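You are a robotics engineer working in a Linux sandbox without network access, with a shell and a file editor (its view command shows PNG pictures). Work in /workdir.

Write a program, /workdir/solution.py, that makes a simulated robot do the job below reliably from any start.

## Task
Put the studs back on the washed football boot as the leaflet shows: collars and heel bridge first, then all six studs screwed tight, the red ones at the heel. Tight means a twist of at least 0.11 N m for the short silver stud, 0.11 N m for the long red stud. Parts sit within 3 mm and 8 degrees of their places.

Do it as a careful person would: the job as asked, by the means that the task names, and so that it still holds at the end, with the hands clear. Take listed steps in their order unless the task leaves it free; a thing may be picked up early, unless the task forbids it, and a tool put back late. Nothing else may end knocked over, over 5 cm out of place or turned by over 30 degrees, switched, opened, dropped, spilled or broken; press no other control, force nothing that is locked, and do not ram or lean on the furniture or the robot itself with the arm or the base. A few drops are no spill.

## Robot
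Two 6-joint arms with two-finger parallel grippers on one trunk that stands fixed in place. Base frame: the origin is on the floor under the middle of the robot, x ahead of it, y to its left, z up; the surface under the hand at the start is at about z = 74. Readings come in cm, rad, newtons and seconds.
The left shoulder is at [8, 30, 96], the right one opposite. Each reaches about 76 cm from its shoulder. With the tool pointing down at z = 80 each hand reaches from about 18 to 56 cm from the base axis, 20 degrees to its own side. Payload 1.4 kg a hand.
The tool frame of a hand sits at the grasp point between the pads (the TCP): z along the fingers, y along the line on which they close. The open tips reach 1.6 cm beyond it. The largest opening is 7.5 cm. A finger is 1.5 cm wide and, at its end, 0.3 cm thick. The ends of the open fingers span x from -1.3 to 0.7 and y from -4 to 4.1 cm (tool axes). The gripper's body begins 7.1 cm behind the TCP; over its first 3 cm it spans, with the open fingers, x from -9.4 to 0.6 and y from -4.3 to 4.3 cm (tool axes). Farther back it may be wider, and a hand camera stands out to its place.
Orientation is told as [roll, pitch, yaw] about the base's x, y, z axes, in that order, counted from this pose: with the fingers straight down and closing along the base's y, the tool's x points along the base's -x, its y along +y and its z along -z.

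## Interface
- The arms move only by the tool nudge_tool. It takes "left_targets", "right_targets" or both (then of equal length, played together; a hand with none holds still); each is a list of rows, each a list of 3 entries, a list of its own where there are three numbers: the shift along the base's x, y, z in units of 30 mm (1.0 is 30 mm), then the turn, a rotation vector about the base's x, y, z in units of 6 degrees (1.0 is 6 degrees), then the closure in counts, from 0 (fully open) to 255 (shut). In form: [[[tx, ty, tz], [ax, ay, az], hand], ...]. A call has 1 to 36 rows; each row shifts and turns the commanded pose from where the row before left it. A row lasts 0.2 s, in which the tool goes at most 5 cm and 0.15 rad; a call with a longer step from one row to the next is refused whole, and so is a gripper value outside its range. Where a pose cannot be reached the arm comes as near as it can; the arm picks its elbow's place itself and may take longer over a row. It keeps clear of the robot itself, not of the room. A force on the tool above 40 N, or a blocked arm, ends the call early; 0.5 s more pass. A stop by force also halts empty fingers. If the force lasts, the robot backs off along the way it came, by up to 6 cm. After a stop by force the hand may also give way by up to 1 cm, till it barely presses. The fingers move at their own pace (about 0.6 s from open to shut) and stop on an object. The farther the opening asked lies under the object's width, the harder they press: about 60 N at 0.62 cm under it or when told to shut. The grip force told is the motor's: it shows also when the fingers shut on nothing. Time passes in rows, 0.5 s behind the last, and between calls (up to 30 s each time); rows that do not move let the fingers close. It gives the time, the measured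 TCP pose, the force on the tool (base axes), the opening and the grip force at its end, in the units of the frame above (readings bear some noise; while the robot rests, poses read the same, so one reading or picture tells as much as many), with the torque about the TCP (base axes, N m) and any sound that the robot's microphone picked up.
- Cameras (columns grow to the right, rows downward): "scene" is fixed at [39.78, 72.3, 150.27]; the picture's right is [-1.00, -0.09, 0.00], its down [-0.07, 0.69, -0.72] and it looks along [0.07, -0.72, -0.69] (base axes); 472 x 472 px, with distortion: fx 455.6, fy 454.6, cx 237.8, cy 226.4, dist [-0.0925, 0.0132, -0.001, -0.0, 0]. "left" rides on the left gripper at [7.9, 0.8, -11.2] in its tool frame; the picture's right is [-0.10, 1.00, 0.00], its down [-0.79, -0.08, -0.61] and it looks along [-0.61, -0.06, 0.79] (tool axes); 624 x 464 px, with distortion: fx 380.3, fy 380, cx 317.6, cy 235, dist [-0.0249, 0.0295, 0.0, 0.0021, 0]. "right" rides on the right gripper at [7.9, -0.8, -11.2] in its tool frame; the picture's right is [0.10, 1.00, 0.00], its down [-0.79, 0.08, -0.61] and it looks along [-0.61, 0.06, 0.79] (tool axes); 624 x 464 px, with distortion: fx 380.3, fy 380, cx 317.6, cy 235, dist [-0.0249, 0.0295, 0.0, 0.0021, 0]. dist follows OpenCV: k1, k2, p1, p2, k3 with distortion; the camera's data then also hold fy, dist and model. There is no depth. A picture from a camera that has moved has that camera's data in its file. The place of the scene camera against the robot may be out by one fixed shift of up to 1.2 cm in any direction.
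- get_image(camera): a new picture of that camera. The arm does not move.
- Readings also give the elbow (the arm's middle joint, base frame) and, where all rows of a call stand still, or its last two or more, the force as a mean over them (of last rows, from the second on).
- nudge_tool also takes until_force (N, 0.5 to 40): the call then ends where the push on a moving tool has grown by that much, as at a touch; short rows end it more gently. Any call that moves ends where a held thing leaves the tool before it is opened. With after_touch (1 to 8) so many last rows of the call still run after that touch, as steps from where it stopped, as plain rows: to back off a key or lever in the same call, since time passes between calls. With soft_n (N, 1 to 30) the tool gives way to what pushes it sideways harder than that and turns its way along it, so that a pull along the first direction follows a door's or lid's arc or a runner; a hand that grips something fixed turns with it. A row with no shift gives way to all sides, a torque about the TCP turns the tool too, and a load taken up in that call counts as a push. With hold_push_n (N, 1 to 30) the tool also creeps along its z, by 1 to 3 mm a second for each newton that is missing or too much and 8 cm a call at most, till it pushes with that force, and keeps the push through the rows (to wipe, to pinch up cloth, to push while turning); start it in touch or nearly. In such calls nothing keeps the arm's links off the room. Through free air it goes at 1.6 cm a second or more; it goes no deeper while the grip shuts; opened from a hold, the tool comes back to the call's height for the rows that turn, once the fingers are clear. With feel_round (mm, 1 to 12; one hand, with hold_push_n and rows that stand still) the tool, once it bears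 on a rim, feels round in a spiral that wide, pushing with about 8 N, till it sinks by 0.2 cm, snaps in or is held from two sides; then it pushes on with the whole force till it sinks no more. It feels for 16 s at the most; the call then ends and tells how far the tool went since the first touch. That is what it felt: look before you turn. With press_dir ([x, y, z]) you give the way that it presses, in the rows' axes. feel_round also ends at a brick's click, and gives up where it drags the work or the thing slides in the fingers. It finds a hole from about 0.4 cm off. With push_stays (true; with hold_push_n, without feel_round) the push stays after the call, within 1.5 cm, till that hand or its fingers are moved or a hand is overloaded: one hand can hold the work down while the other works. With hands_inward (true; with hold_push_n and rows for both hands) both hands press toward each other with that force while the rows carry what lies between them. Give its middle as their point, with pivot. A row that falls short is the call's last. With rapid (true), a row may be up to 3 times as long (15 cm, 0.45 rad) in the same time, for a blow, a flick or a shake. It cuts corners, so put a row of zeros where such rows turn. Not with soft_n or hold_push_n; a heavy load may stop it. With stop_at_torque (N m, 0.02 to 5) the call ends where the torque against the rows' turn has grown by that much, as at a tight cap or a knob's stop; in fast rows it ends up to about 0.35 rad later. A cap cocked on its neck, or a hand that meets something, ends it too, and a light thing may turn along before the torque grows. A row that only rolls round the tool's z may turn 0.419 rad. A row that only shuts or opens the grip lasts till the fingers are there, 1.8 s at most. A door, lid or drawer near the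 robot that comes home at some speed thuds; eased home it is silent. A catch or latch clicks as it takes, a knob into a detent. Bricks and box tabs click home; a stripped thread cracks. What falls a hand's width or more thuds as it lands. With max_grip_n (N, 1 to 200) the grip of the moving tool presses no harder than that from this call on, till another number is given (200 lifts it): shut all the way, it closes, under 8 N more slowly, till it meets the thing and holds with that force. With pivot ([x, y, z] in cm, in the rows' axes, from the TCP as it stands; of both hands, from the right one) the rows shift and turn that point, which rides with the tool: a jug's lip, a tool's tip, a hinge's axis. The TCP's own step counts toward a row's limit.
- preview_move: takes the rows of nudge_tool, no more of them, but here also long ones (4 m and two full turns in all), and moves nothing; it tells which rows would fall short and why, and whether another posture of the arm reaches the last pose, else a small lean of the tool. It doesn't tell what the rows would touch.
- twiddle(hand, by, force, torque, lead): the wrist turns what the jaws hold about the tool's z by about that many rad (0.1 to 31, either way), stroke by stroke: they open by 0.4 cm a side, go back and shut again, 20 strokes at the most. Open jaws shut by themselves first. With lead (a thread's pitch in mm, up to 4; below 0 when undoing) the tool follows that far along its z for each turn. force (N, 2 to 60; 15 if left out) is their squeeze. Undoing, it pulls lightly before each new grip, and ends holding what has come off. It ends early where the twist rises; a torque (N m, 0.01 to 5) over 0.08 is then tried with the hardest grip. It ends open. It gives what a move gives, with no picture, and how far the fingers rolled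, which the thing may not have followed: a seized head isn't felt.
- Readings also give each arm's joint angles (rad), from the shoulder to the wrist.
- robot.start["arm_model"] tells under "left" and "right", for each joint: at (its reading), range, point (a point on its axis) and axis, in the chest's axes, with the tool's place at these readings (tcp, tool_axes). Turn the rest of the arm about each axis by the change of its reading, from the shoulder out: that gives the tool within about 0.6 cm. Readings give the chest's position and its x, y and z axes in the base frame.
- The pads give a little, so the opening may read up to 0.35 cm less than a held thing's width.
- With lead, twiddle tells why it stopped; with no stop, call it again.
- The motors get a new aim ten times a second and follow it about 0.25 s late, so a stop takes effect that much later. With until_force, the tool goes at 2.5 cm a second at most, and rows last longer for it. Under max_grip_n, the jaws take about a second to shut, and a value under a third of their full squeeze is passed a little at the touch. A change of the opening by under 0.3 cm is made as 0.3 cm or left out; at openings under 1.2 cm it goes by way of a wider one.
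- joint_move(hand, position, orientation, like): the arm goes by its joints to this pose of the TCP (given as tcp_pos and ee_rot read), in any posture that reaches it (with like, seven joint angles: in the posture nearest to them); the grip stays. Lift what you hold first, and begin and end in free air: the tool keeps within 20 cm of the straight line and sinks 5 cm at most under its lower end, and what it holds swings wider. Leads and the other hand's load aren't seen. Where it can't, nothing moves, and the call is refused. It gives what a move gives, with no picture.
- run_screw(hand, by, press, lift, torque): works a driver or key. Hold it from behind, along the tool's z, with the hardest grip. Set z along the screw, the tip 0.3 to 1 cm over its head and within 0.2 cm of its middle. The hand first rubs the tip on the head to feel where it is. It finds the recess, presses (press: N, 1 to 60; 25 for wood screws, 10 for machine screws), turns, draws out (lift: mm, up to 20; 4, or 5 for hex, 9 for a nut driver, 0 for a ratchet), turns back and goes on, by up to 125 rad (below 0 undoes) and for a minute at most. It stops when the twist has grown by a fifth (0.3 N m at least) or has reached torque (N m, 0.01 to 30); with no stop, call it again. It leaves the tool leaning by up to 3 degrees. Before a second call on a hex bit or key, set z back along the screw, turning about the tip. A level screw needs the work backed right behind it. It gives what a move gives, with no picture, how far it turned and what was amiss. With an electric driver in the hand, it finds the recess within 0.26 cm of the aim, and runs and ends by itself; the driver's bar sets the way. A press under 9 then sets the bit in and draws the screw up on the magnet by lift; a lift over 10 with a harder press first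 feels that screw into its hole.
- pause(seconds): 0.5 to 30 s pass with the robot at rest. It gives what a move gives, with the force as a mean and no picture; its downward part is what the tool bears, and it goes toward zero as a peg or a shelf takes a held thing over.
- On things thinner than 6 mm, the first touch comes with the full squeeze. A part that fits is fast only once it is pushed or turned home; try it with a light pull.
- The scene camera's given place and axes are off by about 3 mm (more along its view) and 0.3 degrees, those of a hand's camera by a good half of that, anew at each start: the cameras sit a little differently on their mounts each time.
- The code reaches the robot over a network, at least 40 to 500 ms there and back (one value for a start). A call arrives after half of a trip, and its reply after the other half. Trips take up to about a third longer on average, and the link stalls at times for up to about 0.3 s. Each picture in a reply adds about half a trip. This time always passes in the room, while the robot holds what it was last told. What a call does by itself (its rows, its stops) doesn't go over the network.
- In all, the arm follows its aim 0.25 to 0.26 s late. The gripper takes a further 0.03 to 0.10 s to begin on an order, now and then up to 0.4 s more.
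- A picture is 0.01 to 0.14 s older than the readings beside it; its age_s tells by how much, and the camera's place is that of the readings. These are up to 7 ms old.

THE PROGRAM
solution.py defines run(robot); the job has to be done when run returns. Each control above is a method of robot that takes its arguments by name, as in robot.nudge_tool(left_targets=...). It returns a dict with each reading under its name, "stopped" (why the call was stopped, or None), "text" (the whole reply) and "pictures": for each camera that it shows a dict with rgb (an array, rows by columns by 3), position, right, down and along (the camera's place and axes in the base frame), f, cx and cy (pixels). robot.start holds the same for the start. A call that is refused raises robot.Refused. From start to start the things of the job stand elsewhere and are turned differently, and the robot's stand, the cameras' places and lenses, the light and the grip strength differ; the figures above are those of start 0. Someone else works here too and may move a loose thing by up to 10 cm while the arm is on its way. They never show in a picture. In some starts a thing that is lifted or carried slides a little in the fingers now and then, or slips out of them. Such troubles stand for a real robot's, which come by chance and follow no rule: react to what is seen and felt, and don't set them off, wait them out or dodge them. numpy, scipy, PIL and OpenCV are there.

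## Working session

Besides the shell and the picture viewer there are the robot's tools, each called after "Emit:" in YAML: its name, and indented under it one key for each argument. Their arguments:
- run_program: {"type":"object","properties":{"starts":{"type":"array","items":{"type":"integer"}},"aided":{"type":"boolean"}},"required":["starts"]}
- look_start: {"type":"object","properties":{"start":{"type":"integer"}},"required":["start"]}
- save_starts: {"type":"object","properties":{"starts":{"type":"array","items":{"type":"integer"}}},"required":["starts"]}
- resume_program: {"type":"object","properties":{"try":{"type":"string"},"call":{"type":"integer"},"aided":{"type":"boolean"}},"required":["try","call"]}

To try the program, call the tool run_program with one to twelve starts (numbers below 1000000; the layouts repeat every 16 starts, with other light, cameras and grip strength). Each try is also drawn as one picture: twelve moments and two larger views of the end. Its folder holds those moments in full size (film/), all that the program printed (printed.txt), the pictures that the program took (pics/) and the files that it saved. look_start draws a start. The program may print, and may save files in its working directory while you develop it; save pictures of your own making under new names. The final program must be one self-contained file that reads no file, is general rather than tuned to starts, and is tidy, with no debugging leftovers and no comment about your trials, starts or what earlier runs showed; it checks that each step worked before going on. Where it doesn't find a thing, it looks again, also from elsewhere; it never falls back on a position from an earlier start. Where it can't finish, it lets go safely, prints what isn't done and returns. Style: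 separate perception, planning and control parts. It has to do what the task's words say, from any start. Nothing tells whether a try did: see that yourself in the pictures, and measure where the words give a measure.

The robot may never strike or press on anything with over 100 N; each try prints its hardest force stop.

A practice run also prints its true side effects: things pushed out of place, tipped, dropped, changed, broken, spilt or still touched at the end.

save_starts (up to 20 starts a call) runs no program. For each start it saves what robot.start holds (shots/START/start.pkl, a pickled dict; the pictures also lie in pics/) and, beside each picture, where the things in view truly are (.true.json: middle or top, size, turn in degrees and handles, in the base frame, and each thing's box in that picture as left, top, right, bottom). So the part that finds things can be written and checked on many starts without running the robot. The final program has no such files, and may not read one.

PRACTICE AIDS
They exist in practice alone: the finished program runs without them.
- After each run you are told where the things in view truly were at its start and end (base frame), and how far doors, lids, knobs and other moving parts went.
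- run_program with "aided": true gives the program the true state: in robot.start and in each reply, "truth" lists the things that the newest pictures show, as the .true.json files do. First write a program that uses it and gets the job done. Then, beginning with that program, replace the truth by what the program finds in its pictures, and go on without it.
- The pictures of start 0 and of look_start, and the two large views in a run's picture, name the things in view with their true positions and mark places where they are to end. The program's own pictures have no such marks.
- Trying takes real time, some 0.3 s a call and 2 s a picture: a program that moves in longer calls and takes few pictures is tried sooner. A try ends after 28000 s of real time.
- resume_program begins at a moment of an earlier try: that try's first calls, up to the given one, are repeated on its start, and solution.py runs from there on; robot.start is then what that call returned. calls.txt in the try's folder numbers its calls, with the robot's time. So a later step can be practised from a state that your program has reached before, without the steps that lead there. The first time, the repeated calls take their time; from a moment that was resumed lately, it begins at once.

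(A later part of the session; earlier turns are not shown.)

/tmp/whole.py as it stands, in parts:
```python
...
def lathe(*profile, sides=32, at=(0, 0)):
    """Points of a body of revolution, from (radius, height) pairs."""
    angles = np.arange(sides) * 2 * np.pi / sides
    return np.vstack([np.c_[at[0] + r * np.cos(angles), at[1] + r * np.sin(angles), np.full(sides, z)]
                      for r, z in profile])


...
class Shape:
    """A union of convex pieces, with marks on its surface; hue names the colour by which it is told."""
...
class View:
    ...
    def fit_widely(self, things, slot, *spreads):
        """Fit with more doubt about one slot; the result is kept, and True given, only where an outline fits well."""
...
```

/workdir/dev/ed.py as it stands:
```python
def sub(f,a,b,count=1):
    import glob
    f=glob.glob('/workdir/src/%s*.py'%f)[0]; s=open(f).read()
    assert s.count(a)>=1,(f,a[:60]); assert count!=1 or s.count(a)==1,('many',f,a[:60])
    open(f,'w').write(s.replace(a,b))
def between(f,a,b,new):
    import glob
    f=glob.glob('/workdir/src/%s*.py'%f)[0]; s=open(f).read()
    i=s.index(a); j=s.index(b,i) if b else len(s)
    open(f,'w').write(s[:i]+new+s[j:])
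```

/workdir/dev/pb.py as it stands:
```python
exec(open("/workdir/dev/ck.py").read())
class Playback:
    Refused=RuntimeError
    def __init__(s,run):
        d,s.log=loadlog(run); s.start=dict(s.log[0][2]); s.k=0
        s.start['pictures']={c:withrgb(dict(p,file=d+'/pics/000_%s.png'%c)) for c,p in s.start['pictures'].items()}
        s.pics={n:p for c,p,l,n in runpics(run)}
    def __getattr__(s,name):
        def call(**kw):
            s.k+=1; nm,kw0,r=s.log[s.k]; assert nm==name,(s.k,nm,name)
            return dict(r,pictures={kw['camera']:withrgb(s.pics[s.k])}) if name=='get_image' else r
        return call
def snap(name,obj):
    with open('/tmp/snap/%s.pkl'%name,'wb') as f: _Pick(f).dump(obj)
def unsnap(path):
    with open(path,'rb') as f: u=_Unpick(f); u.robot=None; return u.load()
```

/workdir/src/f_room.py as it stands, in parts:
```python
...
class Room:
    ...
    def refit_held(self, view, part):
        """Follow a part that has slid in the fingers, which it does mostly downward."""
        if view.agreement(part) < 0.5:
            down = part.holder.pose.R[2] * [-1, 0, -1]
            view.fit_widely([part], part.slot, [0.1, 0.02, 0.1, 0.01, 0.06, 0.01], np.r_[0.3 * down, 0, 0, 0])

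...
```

```bash
cd /workdir/dev; ls; cat harness.py build.sh full.py resume.sh t41.py t42.py ed.py
```

```text
_r.py
ba1.py
ba2.py
base0.py
build.sh
ck.py
common.py
ed.py
full.py
geo.py
harness.py
kin.py
lib1.py
mfit.py
mm.py
mont.py
pb.py
playback.py
playback2.py
replay.py
res.py
resume.sh
sock0.py
steps.py
t1.py
t10.py
t11.py
t12.py
t13.py
t14.py
t15.py
t16.py
t17.py
t18.py
t19.py
t2.py
t20.py
t21.py
t22.py
t23.py
t24.py
t25.py
t26.py
t27.py
t28.py
t29.py
t3.py
t30.py
t31.py
t32.py
t33.py
t34.py
t35.py
t36.py
t37.py
t38.py
t39.py
t4.py
t40.py
t41.py
t42.py
t5.py
t6.py
t7.py
t8.py
t9.py
tips.py
tips2.py
x1.py
x2.py
x3.py
x4.py
x5.py
x6.py
x7.py
x8.py

# ---- development harness (not part of the final program) ----
import pickle as _pickle, traceback as _tb, sys as _sys, os as _os, time as _time
np.set_printoptions(precision=2, suppress=True, linewidth=200)
class Log:
    def __init__(s, robot):
        s.robot=robot; s.start=robot.start; s.Refused=robot.Refused; s.n=0; s.last=robot.start; s.npic=0
        s.log=[('start',{},s.strip(robot.start))]
    def strip(s,r):
        r=dict(r); r['pictures']={c:{k:v for k,v in p.items() if k!='rgb'} for c,p in (r.get('pictures') or {}).items()}; return r
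    def __getattr__(s,name):
        f=getattr(s.robot,name)
        def call(**kw):
            r=f(**kw); s.log.append((name,kw,s.strip(r))); s.n+=1
            if 'left_tcp_pos' in r: s.last=r
            return r
        return call
    def note(s,name,**kw): s.log.append((name,kw,None))
    def save(s): _pickle.dump(s.log,open('log.pkl','wb'))
_R=None
_T=None
def say(*a):
    global _T
    _T=_T or open('trace.txt','w')
    print(_R.n if _R else '-',*a,file=_T,flush=True)
def show(arm,tag=''):
    h=arm.hand; e=arm.aim.twist_to(h.reading)
    say(tag,arm.side[0],'p',h.pose.p,'lag',e[:3],'F',h.force,'w',h.width)
def run(robot):
    global _R
    _R=robot=Log(robot)
    try: main(robot)
    except Exception: _tb.print_exc(file=_sys.stdout)
    finally: robot.save(); say('END calls',robot.n); print('END calls',robot.n,'time',robot.last['time_s'],'cpu %.0f'%_time.process_time())
_NM={'collar':'collar','bridge':'bridge','red stud':'red','silver stud':'silver'}
def truth(name,near):
    for n,kw,r in _R.log[::-1]:
        if r and r.get('truth'):
            T=[t for t in r['truth'] if name in t['name'] and level_gap(t['centre'],near)<3]
            if T: t=min(T,key=lambda t:level_gap(t['centre'],near)); return (t['centre'],t['yaw'],t['tilt'])
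class _Pick(_pickle.Pickler):
    def persistent_id(s,o):
        if isinstance(o,Log): return 'robot'
        if isinstance(o,type) and globals().get(o.__name__) is o: return 'g:'+o.__name__
        return _NAMES.get(id(o))
class _Unpick(_pickle.Unpickler):
    def persistent_load(s,k): return s.robot if k=='robot' else _OBJS[k] if k in _OBJS else globals().get(k[2:],SILVER_HEAD)
_OBJS={'o:'+k:v for k,v in list(globals().items()) if isinstance(v,Shape)}; _OBJS.update({'a:'+k:v for k,v in ARMS.items()}); _NAMES={id(v):k for k,v in _OBJS.items()}
def checkpoint(state,tag=''):
    with open('ck_%d.pkl'%_R.n,'wb') as f: _Pick(f).dump(state)
    say('CHECKPOINT',tag,'t=%.0f'%_R.last['time_s'])
def restore(robot,run,n):
    run=run.replace('_','_start') if 'start' not in run else run
    import glob
    with open(glob.glob('/workdir/runs/%s*/ck_%d.pkl'%(run,n))[0],'rb') as f:
        u=_Unpick(f); u.robot=robot; robot.n=n; return u.load()
def _wrap(cls,name,before=None,after=None):
    f=getattr(cls,name)
    def g(*a,**k):
        if before: before(*a,**k)
        r=f(*a,**k)
        if after: after(r,*a,**k)
        return r
    setattr(cls,name,g)
def _tool(p): return '%s y%.0f t%.0f'%(p.p,(bearing(p.R[:,1])-np.pi/2)/DEG,np.arctan2(-p.R[2,0],-p.R[2,2])/DEG)
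def _draw(v,things,tag):
    im=np.clip(v.picture.rgb,0,255).astype(np.uint8).copy()
    for t in things:
        for part in t.parts:
            if part[0].hue or isinstance(t,Part):
                o=v.outline(t,part)
                if o:
                    for u in o.pixels: im[int(round(u[1])),int(round(u[0]))]=(0,255,255)
    cv2.imwrite('fit_%04d.jpg'%_R.n,im[::-1,::-1,::-1] if v.camera.holder else im[...,::-1],[cv2.IMWRITE_JPEG_QUALITY,92])
_W=[]
def trace(level=1):
    _wrap(Job,'do',before=lambda j,step:checkpoint(j,str(step)))
    _wrap(Job,'choose',after=lambda r,*a:r and say('choose %.2f'%r.score,r.arm.side,r.part.kind,r.part.pose.p,'grip',_tool(r.part.pose@r.grip.tool),'to',r.goal.p))
    _wrap(Mishap,'__init__',before=lambda m,*a:say('MISHAP',*a,' '.join(_W[-20:]),_W.clear() or ''))
    _wrap(Room,'study',after=lambda r,room,v:say('study',room.boot and room.boot.pose.p,'leaf %.2f'%room.leaflet_score,room.block and room.block.pose.p,[(p.kind[:3],*np.round(p.pose.p[:2]).astype(int).tolist()) for p in room.parts if p.holder is not room.boot]))
    _wrap(Arm,'lower',after=lambda r,arm,pose,*a,**k:show(arm,'lowered %s'%(np.array([arm.ahead,np.cross(UP,arm.ahead),UP])@(arm.hand.pose.p-pose.p))))
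    _wrap(Fitter,'take',after=lambda r,f,arm,part,grip:say('took',arm.hand.width,part.local.p-grip.tool.inverse().p))
    _wrap(Planner,'sweep',after=lambda r,p,arm,*a:say('sweep',arm.side,'%.2f'%r[0],r[1] and np.degrees(r[1:])))
    _wrap(Wrench,'tighten',before=lambda w:_W.clear(),after=lambda r,w:say('tight',truth(_NM[w.part.kind],w.part.pose.p),'strokes',sum(x[0]=='|' for x in _W),' '.join(x.split()[1][1:] for x in _W if x[0]=='|'),'::',' '.join(_W[-22:]),_W.clear() or ''))
    _wrap(Wrench,'grip',after=lambda r,w:_W.append('|%d z%+.1f %.2f'%(_R.n,w.arm.hand.pose.p[2]-w.at(w.first).p[2],w.arm.hand.width)))
    _wrap(Wrench,'arc',after=lambda r,w,*a:w.arm.closure==255 and _W.append('%.2f'%w.arm.hand.width))
    _wrap(Fitter,'start_stud',after=lambda r,f,arm,part,socket:say('started',truth(_NM[part.kind],part.pose.p)))
    _wrap(Fitter,'seat',after=lambda r,f,arm,part,place:say('seated',part.pose.p,truth(_NM[part.kind],part.pose.p)))
    _wrap(View,'fit',after=lambda r,v,*t:_draw(v,t,''))
    _wrap(Room,'refit',after=lambda r,room,v,part,*a:(not part.holder and 'stud' in part.kind and _draw(v,[part],''),say(' refit',r,part.kind,part.pose.p,'h%.0f'%(bearing(part.pose.R[:,1])/DEG-90))))
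    if level>1:
        _wrap(View,'fit',after=lambda r,v,*t:say(' fit',' | '.join(' '.join('%s%.2f'%(getattr(k,'kind',k.parts[0][0].hue)[:2],x) for x in xs) for k,xs in r.items() if xs)))
        _wrap(View,'agreement',after=lambda r,v,t:say(' agree %.2f'%r))
        _wrap(Planner,'route',after=lambda r,p,arm,goal,s:say(' route',arm.side[0],r and len(r),_tool(goal)))
        _wrap(Arm,'shut',after=lambda r,arm,f:(f!=SCREW_FORCE or not 1.2<r<1.6) and show(arm,' shut'))
        _wrap(Arm,'play',after=lambda r,arm,*a,**k:(r or 'out of reach' in _R.last['text']) and show(arm,' STOP '+(r or 'out of reach')[:70]))
#!/bin/bash
cd /workdir; cat src/[a-y]_*.py dev/harness.py "dev/$1" > solution.py; python -c "import ast;ast.parse(open('/workdir/solution.py').read())"
def main(robot):
    trace(2); job=Job(robot)
    try: job.work()
    finally: checkpoint(job,'end')
#!/bin/bash
cd /workdir; (echo "RUN,CALL='$1',$2"; cat dev/${3:-res.py}) > dev/_r.py; dev/build.sh _r.py
__name__="x"; exec(open("t36.py").read()); __name__="__main__"
ims=[]; rng=np.random.default_rng(0); slide=float(sys.argv[1])
for f in sorted(glob.glob('/tmp/snap2/*.pkl')):
    v,things,b,tr=get(f); name=f[15:-4]; b.parts=HELD_SHAPES[b.kind]; p0=b.local; R=b.holder.pose.R
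    b.nominal=b.nominal.shifted(slide*R[2]*[1,0,1])
    a=v.agreement(b); v.room.refit_held(v,b); tw=p0.twist_to(b.local); P=v.picture; cam=v.camera.pose
    print(name,b.kind[:3],'t%.0f'%(np.arccos(-R[2,2])/DEG),'%.2f>%.2f'%(a,v.agreement(b)),R@tw[:3],'%.0f'%(tw[4]/DEG),end=' | ' if len(ims)%2==0 else '\n')
    c=P.project(cam,b.pose.p)[0]; marks=[(o.pixels,(0,255,255)) for part in b.parts[:2] for o in [v.outline(b,part)] if o]
    ims.append(zoom(P.rgb,c,42,1.7,marks,text=name))
grid(ims,13)
__name__="x"; exec(open("t36.py").read()); __name__="__main__"
ims=[]
for n in ('110_0808','110_0902','97_0506','104_0283','98_0479','110_0494','98_0346','104_0560'):
    v,things,b,tr=get('/tmp/snap2/027_%s.pkl'%n); b.parts=HELD_SHAPES[b.kind]; P=v.picture; cam=v.camera.pose
    if n[:5] in ('110_0',) and n!='110_0494': v.room.refit_held(v,b)
    print(n,b.holder.width,b.local.p, np.degrees(bearing(b.pose.R.T@b.holder.pose.R[:,1])))
    marks=[(o.pixels,(0,255,255)) for part in b.parts[:2] for o in [v.outline(b,part)] if o]
    ims.append(zoom(P.rgb,P.project(cam,b.pose.p)[0],39,5,marks,text=n))
grid(ims,4)
def sub(f,a,b,count=1):
    import glob
    f=glob.glob('/workdir/src/%s*.py'%f)[0]; s=open(f).read()
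    assert s.count(a)>=1,(f,a[:60]); assert count!=1 or s.count(a)==1,('many',f,a[:60])
    open(f,'w').write(s.replace(a,b))
def between(f,a,b,new):
    import glob
    f=glob.glob('/workdir/src/%s*.py'%f)[0]; s=open(f).read()
    i=s.index(a); j=s.index(b,i) if b else len(s)
    open(f,'w').write(s[:i]+new+s[j:])
```

```bash
cd /workdir/dev; cat > /tmp/e.py <<'EOF'
from ed import *
between('b','SHANK = lathe','STUD_FACETS =','''SHANK = lathe((0.23, 0), (0.23, 0.08 - SHANK_LENGTH), (0.17, 0.02 - SHANK_LENGTH), sides=12)
SILVER_CAP = lathe((0.7, HEX_HEIGHT), (0.55, 1.04), (0.25, 1.26), sides=12)
RED_CAP = lathe((0.63, HEX_HEIGHT), (0.45, 1.65), (0.35, 1.7), sides=12)
WHOLE_SILVER_STUD = Shape("white", SHANK, lathe((0.74, 0), (0.74, HEX_HEIGHT), sides=16), SILVER_CAP, marks=[lathe((0.74, 0))])
''')
EOF
PYTHONPATH=. python /tmp/e.py; cat t36.py | head -30; python t41.py 0 | cut -c1-170
```

```text
exec(open("/workdir/dev/pb.py").read())
_OBJS['o:BRIDGE']=RING;_OBJS['o:RING_TOP']=RING
def get(f):
    v,things,b,tr=unsnap(f)
    for p in v.room.parts:
        if p.kind=='bridge': p.parts=[(s,q) for s,q in SHAPES['bridge']]
    return v,things,b,tr
if __name__=='__main__':
  ims=[];first=None
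  for f in sorted(glob.glob('/tmp/snap/*.pkl')):
    v,things,b,tr=get(f); name=f[14:-4]; held=isinstance(b.holder,Hand)
    if (sys.argv[1]=='held')!=held: first=None; continue
    if held:
        first=first or b.local; b.put(first,[0.05,0.02,0.05,0.01,0.02,0.01],b.holder); a=v.agreement(b); b.loosen([0.3,0.02,0.3,0.02,0.1,0.02]); things=[b]
    else: a=0
    p0=b.local; sh=v.fit(*things)[b]; tw=p0.twist_to(b.local); P=v.picture; cam=v.camera.pose
    print(name,'boot' if b.holder and not held else '','agree %.2f'%a,np.array(sh),tw[:3],np.round(tw[3:]/DEG,0), '' if held or not tr else 'yawerr %.1f'%(wrap(bearing(b.pose.R[:,0])-(tr[0]['yaw']-90)*DEG,np.pi)/DEG))
    c=P.project(cam,b.middle)[0]; marks=[(o.pixels,(0,255,255)) for part in b.parts[:2] for o in [v.outline(b,part)] if o]
    if P.contains(c[None]): ims.append(zoom(P.rgb,c,60,1.5,marks,text=name))
  grid(ims,10)
104_0281 sil t32 0.45>0.79 [-0.06 -0.06  0.1 ] -1 | 104_0283 sil t33 0.48>0.73 [-0.05 -0.03  0.08] 0
104_0419 sil t33 0.55>0.55 [0. 0. 0.] 0 | 104_0422 sil t33 0.53>0.53 [0. 0. 0.] 0
104_0557 sil t32 0.35>0.72 [-0.15 -0.12  0.03] -2 | 104_0560 sil t33 0.40>0.80 [-0.12 -0.09  0.03] -3
104_0696 sil t33 0.37>0.69 [-0.24 -0.22  0.1 ] -5 | 104_0698 sil t33 0.53>0.53 [0. 0. 0.] 0
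104_0831 red t45 0.42>0.96 [-0.04  0.01  0.06] -0 | 104_0834 red t45 0.46>0.96 [-0.04  0.    0.06] -0
104_0970 red t39 0.95>0.95 [0. 0. 0.] 0 | 104_0974 red t40 0.95>0.95 [0. 0. 0.] 0
110_0356 sil t33 0.51>0.51 [0. 0. 0.] 0 | 110_0360 sil t33 0.61>0.61 [0. 0. 0.] 0
110_0492 sil t45 0.77>0.77 [0. 0. 0.] 0 | 110_0494 sil t44 0.67>0.67 [0. 0. 0.] 0
110_0635 sil t33 0.34>0.69 [0.03 0.01 0.05] -1 | 110_0637 sil t33 0.41>0.75 [-0.   -0.02  0.08] -0
110_0780 sil t33 0.25>0.25 [0. 0. 0.] 0 | 110_0782 sil t33 0.25>0.25 [0. 0. 0.] 0
110_0808 sil t81 0.35>0.98 [-0.02 -0.01  0.2 ] -0 | 110_0812 sil t80 0.32>0.98 [ 0.   -0.02  0.2 ] -1
110_0874 sil t33 0.35>0.69 [-0.    0.04 -0.07] -2 | 110_0876 sil t33 0.35>0.70 [-0.    0.04 -0.07] -1
110_0902 sil t80 0.26>0.92 [ 0.    0.01 -0.32] -1 | 110_0904 sil t80 0.29>0.89 [-0.01  0.02 -0.32] -0
110_0916 sil t82 0.14>0.95 [-0.01 -0.01 -0.32] 1 | 110_0933 sil t83 0.30>0.80 [ 0.12 -0.05 -0.81] 4
110_1080 red t32 0.73>0.73 [0. 0. 0.] 0 | 110_1083 red t33 0.64>0.64 [0. 0. 0.] 0
97_0248 sil t32 0.79>0.79 [0. 0. 0.] 0 | 97_0250 sil t33 0.67>0.67 [0. 0. 0.] 0
97_0287 sil t32 0.44>0.84 [-0.05  0.02  0.13] 0 | 97_0293 sil t35 0.32>0.89 [0.01 0.   0.12] 0
97_0300 sil t37 0.32>0.82 [ 0.2  -0.15  0.1 ] 5 | 97_0309 sil t34 0.32>0.32 [0. 0. 0.] 0
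97_0318 sil t33 0.10>0.10 [0. 0. 0.] 0 | 97_0329 sil t31 0.22>0.66 [ 0.01 -0.04  0.28] 3
97_0338 sil t34 0.19>0.72 [-0.02 -0.02  0.3 ] 2 | 97_0348 sil t34 0.19>0.19 [0. 0. 0.] 0
97_0356 sil t33 0.19>0.19 [0. 0. 0.] 0 | 97_0362 sil t33 0.07>0.07 [0. 0. 0.] 0
97_0365 sil t33 0.08>0.08 [0. 0. 0.] 0 | 97_0394 sil t32 0.15>0.84 [-0.04 -0.01  0.14] -2
97_0400 sil t35 0.28>0.76 [ 0.04 -0.04  0.1 ] -0 | 97_0407 sil t35 0.32>0.78 [ 0.07 -0.06  0.08] 1
97_0416 sil t36 0.17>0.67 [ 0.   -0.01  0.13] 0 | 97_0425 sil t37 0.25>0.25 [0. 0. 0.] 0
97_0436 sil t33 0.10>0.10 [0. 0. 0.] 0 | 97_0444 sil t33 0.20>0.20 [0. 0. 0.] 0
97_0453 sil t33 0.33>0.33 [0. 0. 0.] 0 | 97_0463 sil t34 0.15>0.15 [0. 0. 0.] 0
97_0469 sil t33 0.02>0.02 [0. 0. 0.] 0 | 97_0472 sil t33 0.02>0.69 [ 0.01 -0.06  0.38] -8
97_0506 sil t80 0.98>0.98 [0. 0. 0.] 0 | 97_0512 sil t82 1.00>1.00 [0. 0. 0.] 0
97_0519 sil t82 0.00>0.00 [0. 0. 0.] 0 | 97_0528 sil t81 0.00>0.00 [0. 0. 0.] 0
97_0538 sil t78 0.00>0.00 [0. 0. 0.] 0 | 97_0702 sil t33 0.33>0.33 [0. 0. 0.] 0
97_0704 sil t33 0.26>0.69 [0.   0.04 0.13] -2 | 97_0732 sil t80 0.35>0.97 [-0.03  0.    0.2 ] -1
97_0734 sil t80 0.42>0.88 [-0.01 -0.    0.11] 7 | 98_0343 sil t33 0.69>0.69 [0. 0. 0.] 0
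98_0346 sil t33 0.69>0.69 [0. 0. 0.] 0 | 98_0477 sil t33 0.60>0.60 [0. 0. 0.] 0
98_0479 sil t33 0.58>0.58 [0. 0. 0.] 0 | 98_0637 sil t33 0.79>0.79 [0. 0. 0.] 0
98_0639 sil t33 0.76>0.76 [0. 0. 0.] 0 | 98_0774 sil t32 0.82>0.82 [0. 0. 0.] 0
98_0778 sil t33 0.79>0.79 [0. 0. 0.] 0 | 98_0917 red t44 0.22>1.00 [-0.01  0.03  0.07] 1
98_0920 red t44 0.91>0.91 [0. 0. 0.] 0 | 98_1067 red t40 0.61>0.61 [0. 0. 0.] 0
98_1069 red t40 0.57>0.57 [0. 0. 0.] 0 | 
```

```bash
cd /workdir/dev; cat > /tmp/e.py <<'EOF'
from ed import *
sub('f','''            view.fit_widely([part], part.slot, [0.1, 0.02, 0.1, 0.01, 0.06, 0.01], np.r_[0.3 * down, 0, 0, 0])''',
'''            spread = np.array([0.1, 0.02, 0.1, 0.01, 0.06, 0.01]) * (0.25 if part.kind in STUD_FACETS else 1)
            view.fit_widely([part], part.slot, spread, np.r_[0.3 * down, 0, 0, 0])''')
EOF
PYTHONPATH=. python /tmp/e.py; python t41.py 0 | cut -c1-170 | grep -v '^97_0[34]'; echo; python t41.py 0.3 | cut -c1-170 | grep -v '^97_0[34]'
```

```text
104_0281 sil t32 0.45>0.77 [-0.01 -0.02  0.07] -1 | 104_0283 sil t33 0.48>0.72 [-0.02 -0.01  0.06] 0
104_0419 sil t33 0.55>0.55 [0. 0. 0.] 0 | 104_0422 sil t33 0.53>0.53 [0. 0. 0.] 0
104_0557 sil t32 0.35>0.71 [-0.04 -0.05 -0.04] -1 | 104_0560 sil t33 0.40>0.76 [-0.02 -0.03 -0.04] -2
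104_0696 sil t33 0.37>0.37 [0. 0. 0.] 0 | 104_0698 sil t33 0.53>0.53 [0. 0. 0.] 0
104_0831 red t45 0.42>0.96 [-0.03  0.01  0.06] -0 | 104_0834 red t45 0.46>0.96 [-0.03  0.01  0.06] -0
104_0970 red t39 0.95>0.95 [0. 0. 0.] 0 | 104_0974 red t40 0.95>0.95 [0. 0. 0.] 0
110_0356 sil t33 0.51>0.51 [0. 0. 0.] 0 | 110_0360 sil t33 0.61>0.61 [0. 0. 0.] 0
110_0492 sil t45 0.77>0.77 [0. 0. 0.] 0 | 110_0494 sil t44 0.67>0.67 [0. 0. 0.] 0
110_0635 sil t33 0.34>0.68 [0.02 0.   0.06] -1 | 110_0637 sil t33 0.41>0.77 [ 0.01 -0.01  0.07] -0
110_0780 sil t33 0.25>0.25 [0. 0. 0.] 0 | 110_0782 sil t33 0.25>0.25 [0. 0. 0.] 0
110_0808 sil t81 0.35>0.98 [-0.02 -0.01  0.2 ] -0 | 110_0812 sil t80 0.32>0.98 [-0.01 -0.01  0.2 ] -1
110_0874 sil t33 0.35>0.69 [-0.    0.01 -0.08] -1 | 110_0876 sil t33 0.35>0.70 [-0.    0.01 -0.08] -1
110_0902 sil t80 0.26>0.92 [ 0.    0.01 -0.32] -1 | 110_0904 sil t80 0.29>0.89 [ 0.    0.01 -0.31] -0
110_0916 sil t82 0.14>0.95 [-0.   -0.01 -0.32] 1 | 110_0933 sil t83 0.30>0.74 [ 0.05 -0.01 -0.83] 4
110_1080 red t32 0.73>0.73 [0. 0. 0.] 0 | 110_1083 red t33 0.64>0.64 [0. 0. 0.] 0
97_0248 sil t32 0.79>0.79 [0. 0. 0.] 0 | 97_0250 sil t33 0.67>0.67 [0. 0. 0.] 0
97_0287 sil t32 0.44>0.84 [-0.02  0.    0.11] 0 | 97_0293 sil t35 0.32>0.89 [0.01 0.   0.12] 0
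97_0506 sil t80 0.98>0.98 [0. 0. 0.] 0 | 97_0512 sil t82 1.00>1.00 [0. 0. 0.] 0
97_0519 sil t82 0.00>0.00 [0. 0. 0.] 0 | 97_0528 sil t81 0.00>0.00 [0. 0. 0.] 0
97_0538 sil t78 0.00>0.00 [0. 0. 0.] 0 | 97_0702 sil t33 0.33>0.33 [0. 0. 0.] 0
97_0704 sil t33 0.26>0.65 [-0.    0.01  0.11] -2 | 97_0732 sil t80 0.35>0.97 [-0.02 -0.    0.2 ] -1
97_0734 sil t80 0.42>0.85 [ 0.01 -0.    0.18] 1 | 98_0343 sil t33 0.69>0.69 [0. 0. 0.] 0
98_0346 sil t33 0.69>0.69 [0. 0. 0.] 0 | 98_0477 sil t33 0.60>0.60 [0. 0. 0.] 0
98_0479 sil t33 0.58>0.58 [0. 0. 0.] 0 | 98_0637 sil t33 0.79>0.79 [0. 0. 0.] 0
98_0639 sil t33 0.76>0.76 [0. 0. 0.] 0 | 98_0774 sil t32 0.82>0.82 [0. 0. 0.] 0
98_0778 sil t33 0.79>0.79 [0. 0. 0.] 0 | 98_0917 red t44 0.22>0.95 [-0.01  0.01  0.07] 0
98_0920 red t44 0.91>0.91 [0. 0. 0.] 0 | 98_1067 red t40 0.61>0.61 [0. 0. 0.] 0
98_1069 red t40 0.57>0.57 [0. 0. 0.] 0 | 

104_0281 sil t32 0.13>0.77 [-0.02 -0.02  0.07] -1 | 104_0283 sil t33 0.09>0.72 [-0.02 -0.01  0.06] 0
104_0419 sil t33 0.09>0.73 [-0.04 -0.02 -0.02] -1 | 104_0422 sil t33 0.09>0.72 [-0.04 -0.01 -0.02] -1
104_0557 sil t32 0.17>0.71 [-0.04 -0.04 -0.04] -1 | 104_0560 sil t33 0.11>0.76 [-0.03 -0.03 -0.03] -2
104_0696 sil t33 0.05>0.05 [-0.   0.   0.3] 0 | 104_0698 sil t33 0.12>0.81 [-0.04 -0.04 -0.02] 0
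104_0831 red t45 0.10>0.96 [-0.03  0.01  0.06] -0 | 104_0834 red t45 0.10>0.96 [-0.03  0.01  0.06] -0
104_0970 red t39 0.00>1.00 [-0.    0.01  0.  ] 1 | 104_0974 red t40 0.00>1.00 [0.   0.01 0.  ] 1
110_0356 sil t33 0.19>0.68 [-0.03  0.01  0.05] 0 | 110_0360 sil t33 0.25>0.79 [-0.03  0.01  0.05] -0
110_0492 sil t45 0.32>0.79 [0.05 0.01 0.  ] 0 | 110_0494 sil t44 0.36>0.78 [0.05 0.02 0.01] -0
110_0635 sil t33 0.15>0.68 [ 0.01 -0.    0.06] -1 | 110_0637 sil t33 0.23>0.77 [ 0.01 -0.01  0.07] -0
110_0780 sil t33 0.07>0.07 [-0.   0.   0.3] 0 | 110_0782 sil t33 0.07>0.07 [-0.   0.   0.3] 0
110_0808 sil t81 0.30>0.98 [-0.02 -0.02  0.2 ] -0 | 110_0812 sil t80 0.30>0.98 [-0.01 -0.02  0.2 ] -1
110_0874 sil t33 0.15>0.69 [-0.    0.02 -0.08] -1 | 110_0876 sil t33 0.15>0.70 [-0.    0.02 -0.08] -1
110_0902 sil t80 0.30>0.92 [ 0.01  0.01 -0.32] -1 | 110_0904 sil t80 0.34>0.88 [ 0.    0.01 -0.31] -0
110_0916 sil t82 0.15>0.95 [-0.   -0.01 -0.31] 1 | 110_0933 sil t83 0.05>0.72 [ 0.05 -0.02 -0.83] 3
110_1080 red t32 0.00>1.00 [ 0.01 -0.01 -0.06] 0 | 110_1083 red t33 0.00>1.00 [ 0.01 -0.01 -0.06] 0
97_0248 sil t32 0.22>0.89 [-0.03  0.01  0.04] 0 | 97_0250 sil t33 0.25>0.72 [-0.02  0.    0.04] -1
97_0287 sil t32 0.31>0.84 [-0.03  0.    0.11] 0 | 97_0293 sil t35 0.22>0.89 [0.   0.01 0.12] 0
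97_0506 sil t80 0.30>0.98 [-0.03  0.   -0.03] -1 | 97_0512 sil t82 0.05>1.00 [-0.01 -0.01 -0.02] -1
97_0519 sil t82 0.00>0.00 [-0.  -0.   0.3] 0 | 97_0528 sil t81 0.00>0.00 [-0.  -0.   0.3] 0
97_0538 sil t78 0.00>0.00 [0.01 0.01 0.3 ] 0 | 97_0702 sil t33 0.10>0.10 [-0.  -0.   0.3] 0
97_0704 sil t33 0.15>0.67 [-0.    0.02  0.13] -0 | 97_0732 sil t80 0.37>0.97 [-0.01 -0.    0.2 ] -1
97_0734 sil t80 0.23>0.93 [-0.   -0.    0.22] -1 | 98_0343 sil t33 0.12>0.81 [-0.01 -0.02  0.05] -1
98_0346 sil t33 0.13>0.74 [-0.02 -0.03  0.07] -1 | 98_0477 sil t33 0.24>0.94 [0.06 0.03 0.02] -0
98_0479 sil t33 0.29>0.85 [0.05 0.02 0.03] -1 | 98_0637 sil t33 0.10>0.82 [-0.01 -0.02  0.03] -2
98_0639 sil t33 0.19>0.82 [-0.02 -0.02  0.04] -1 | 98_0774 sil t32 0.19>0.88 [-0.01 -0.03  0.03] -0
98_0778 sil t33 0.17>0.80 [-0.01 -0.03  0.04] -1 | 98_0917 red t44 0.10>0.95 [-0.01  0.01  0.07] 0
98_0920 red t44 0.00>0.91 [ 0.01  0.01 -0.  ] 0 | 98_1067 red t40 0.00>0.91 [-0.01  0.   -0.03] -1
98_1069 red t40 0.00>0.92 [-0.01  0.01 -0.03] -1 | 
```

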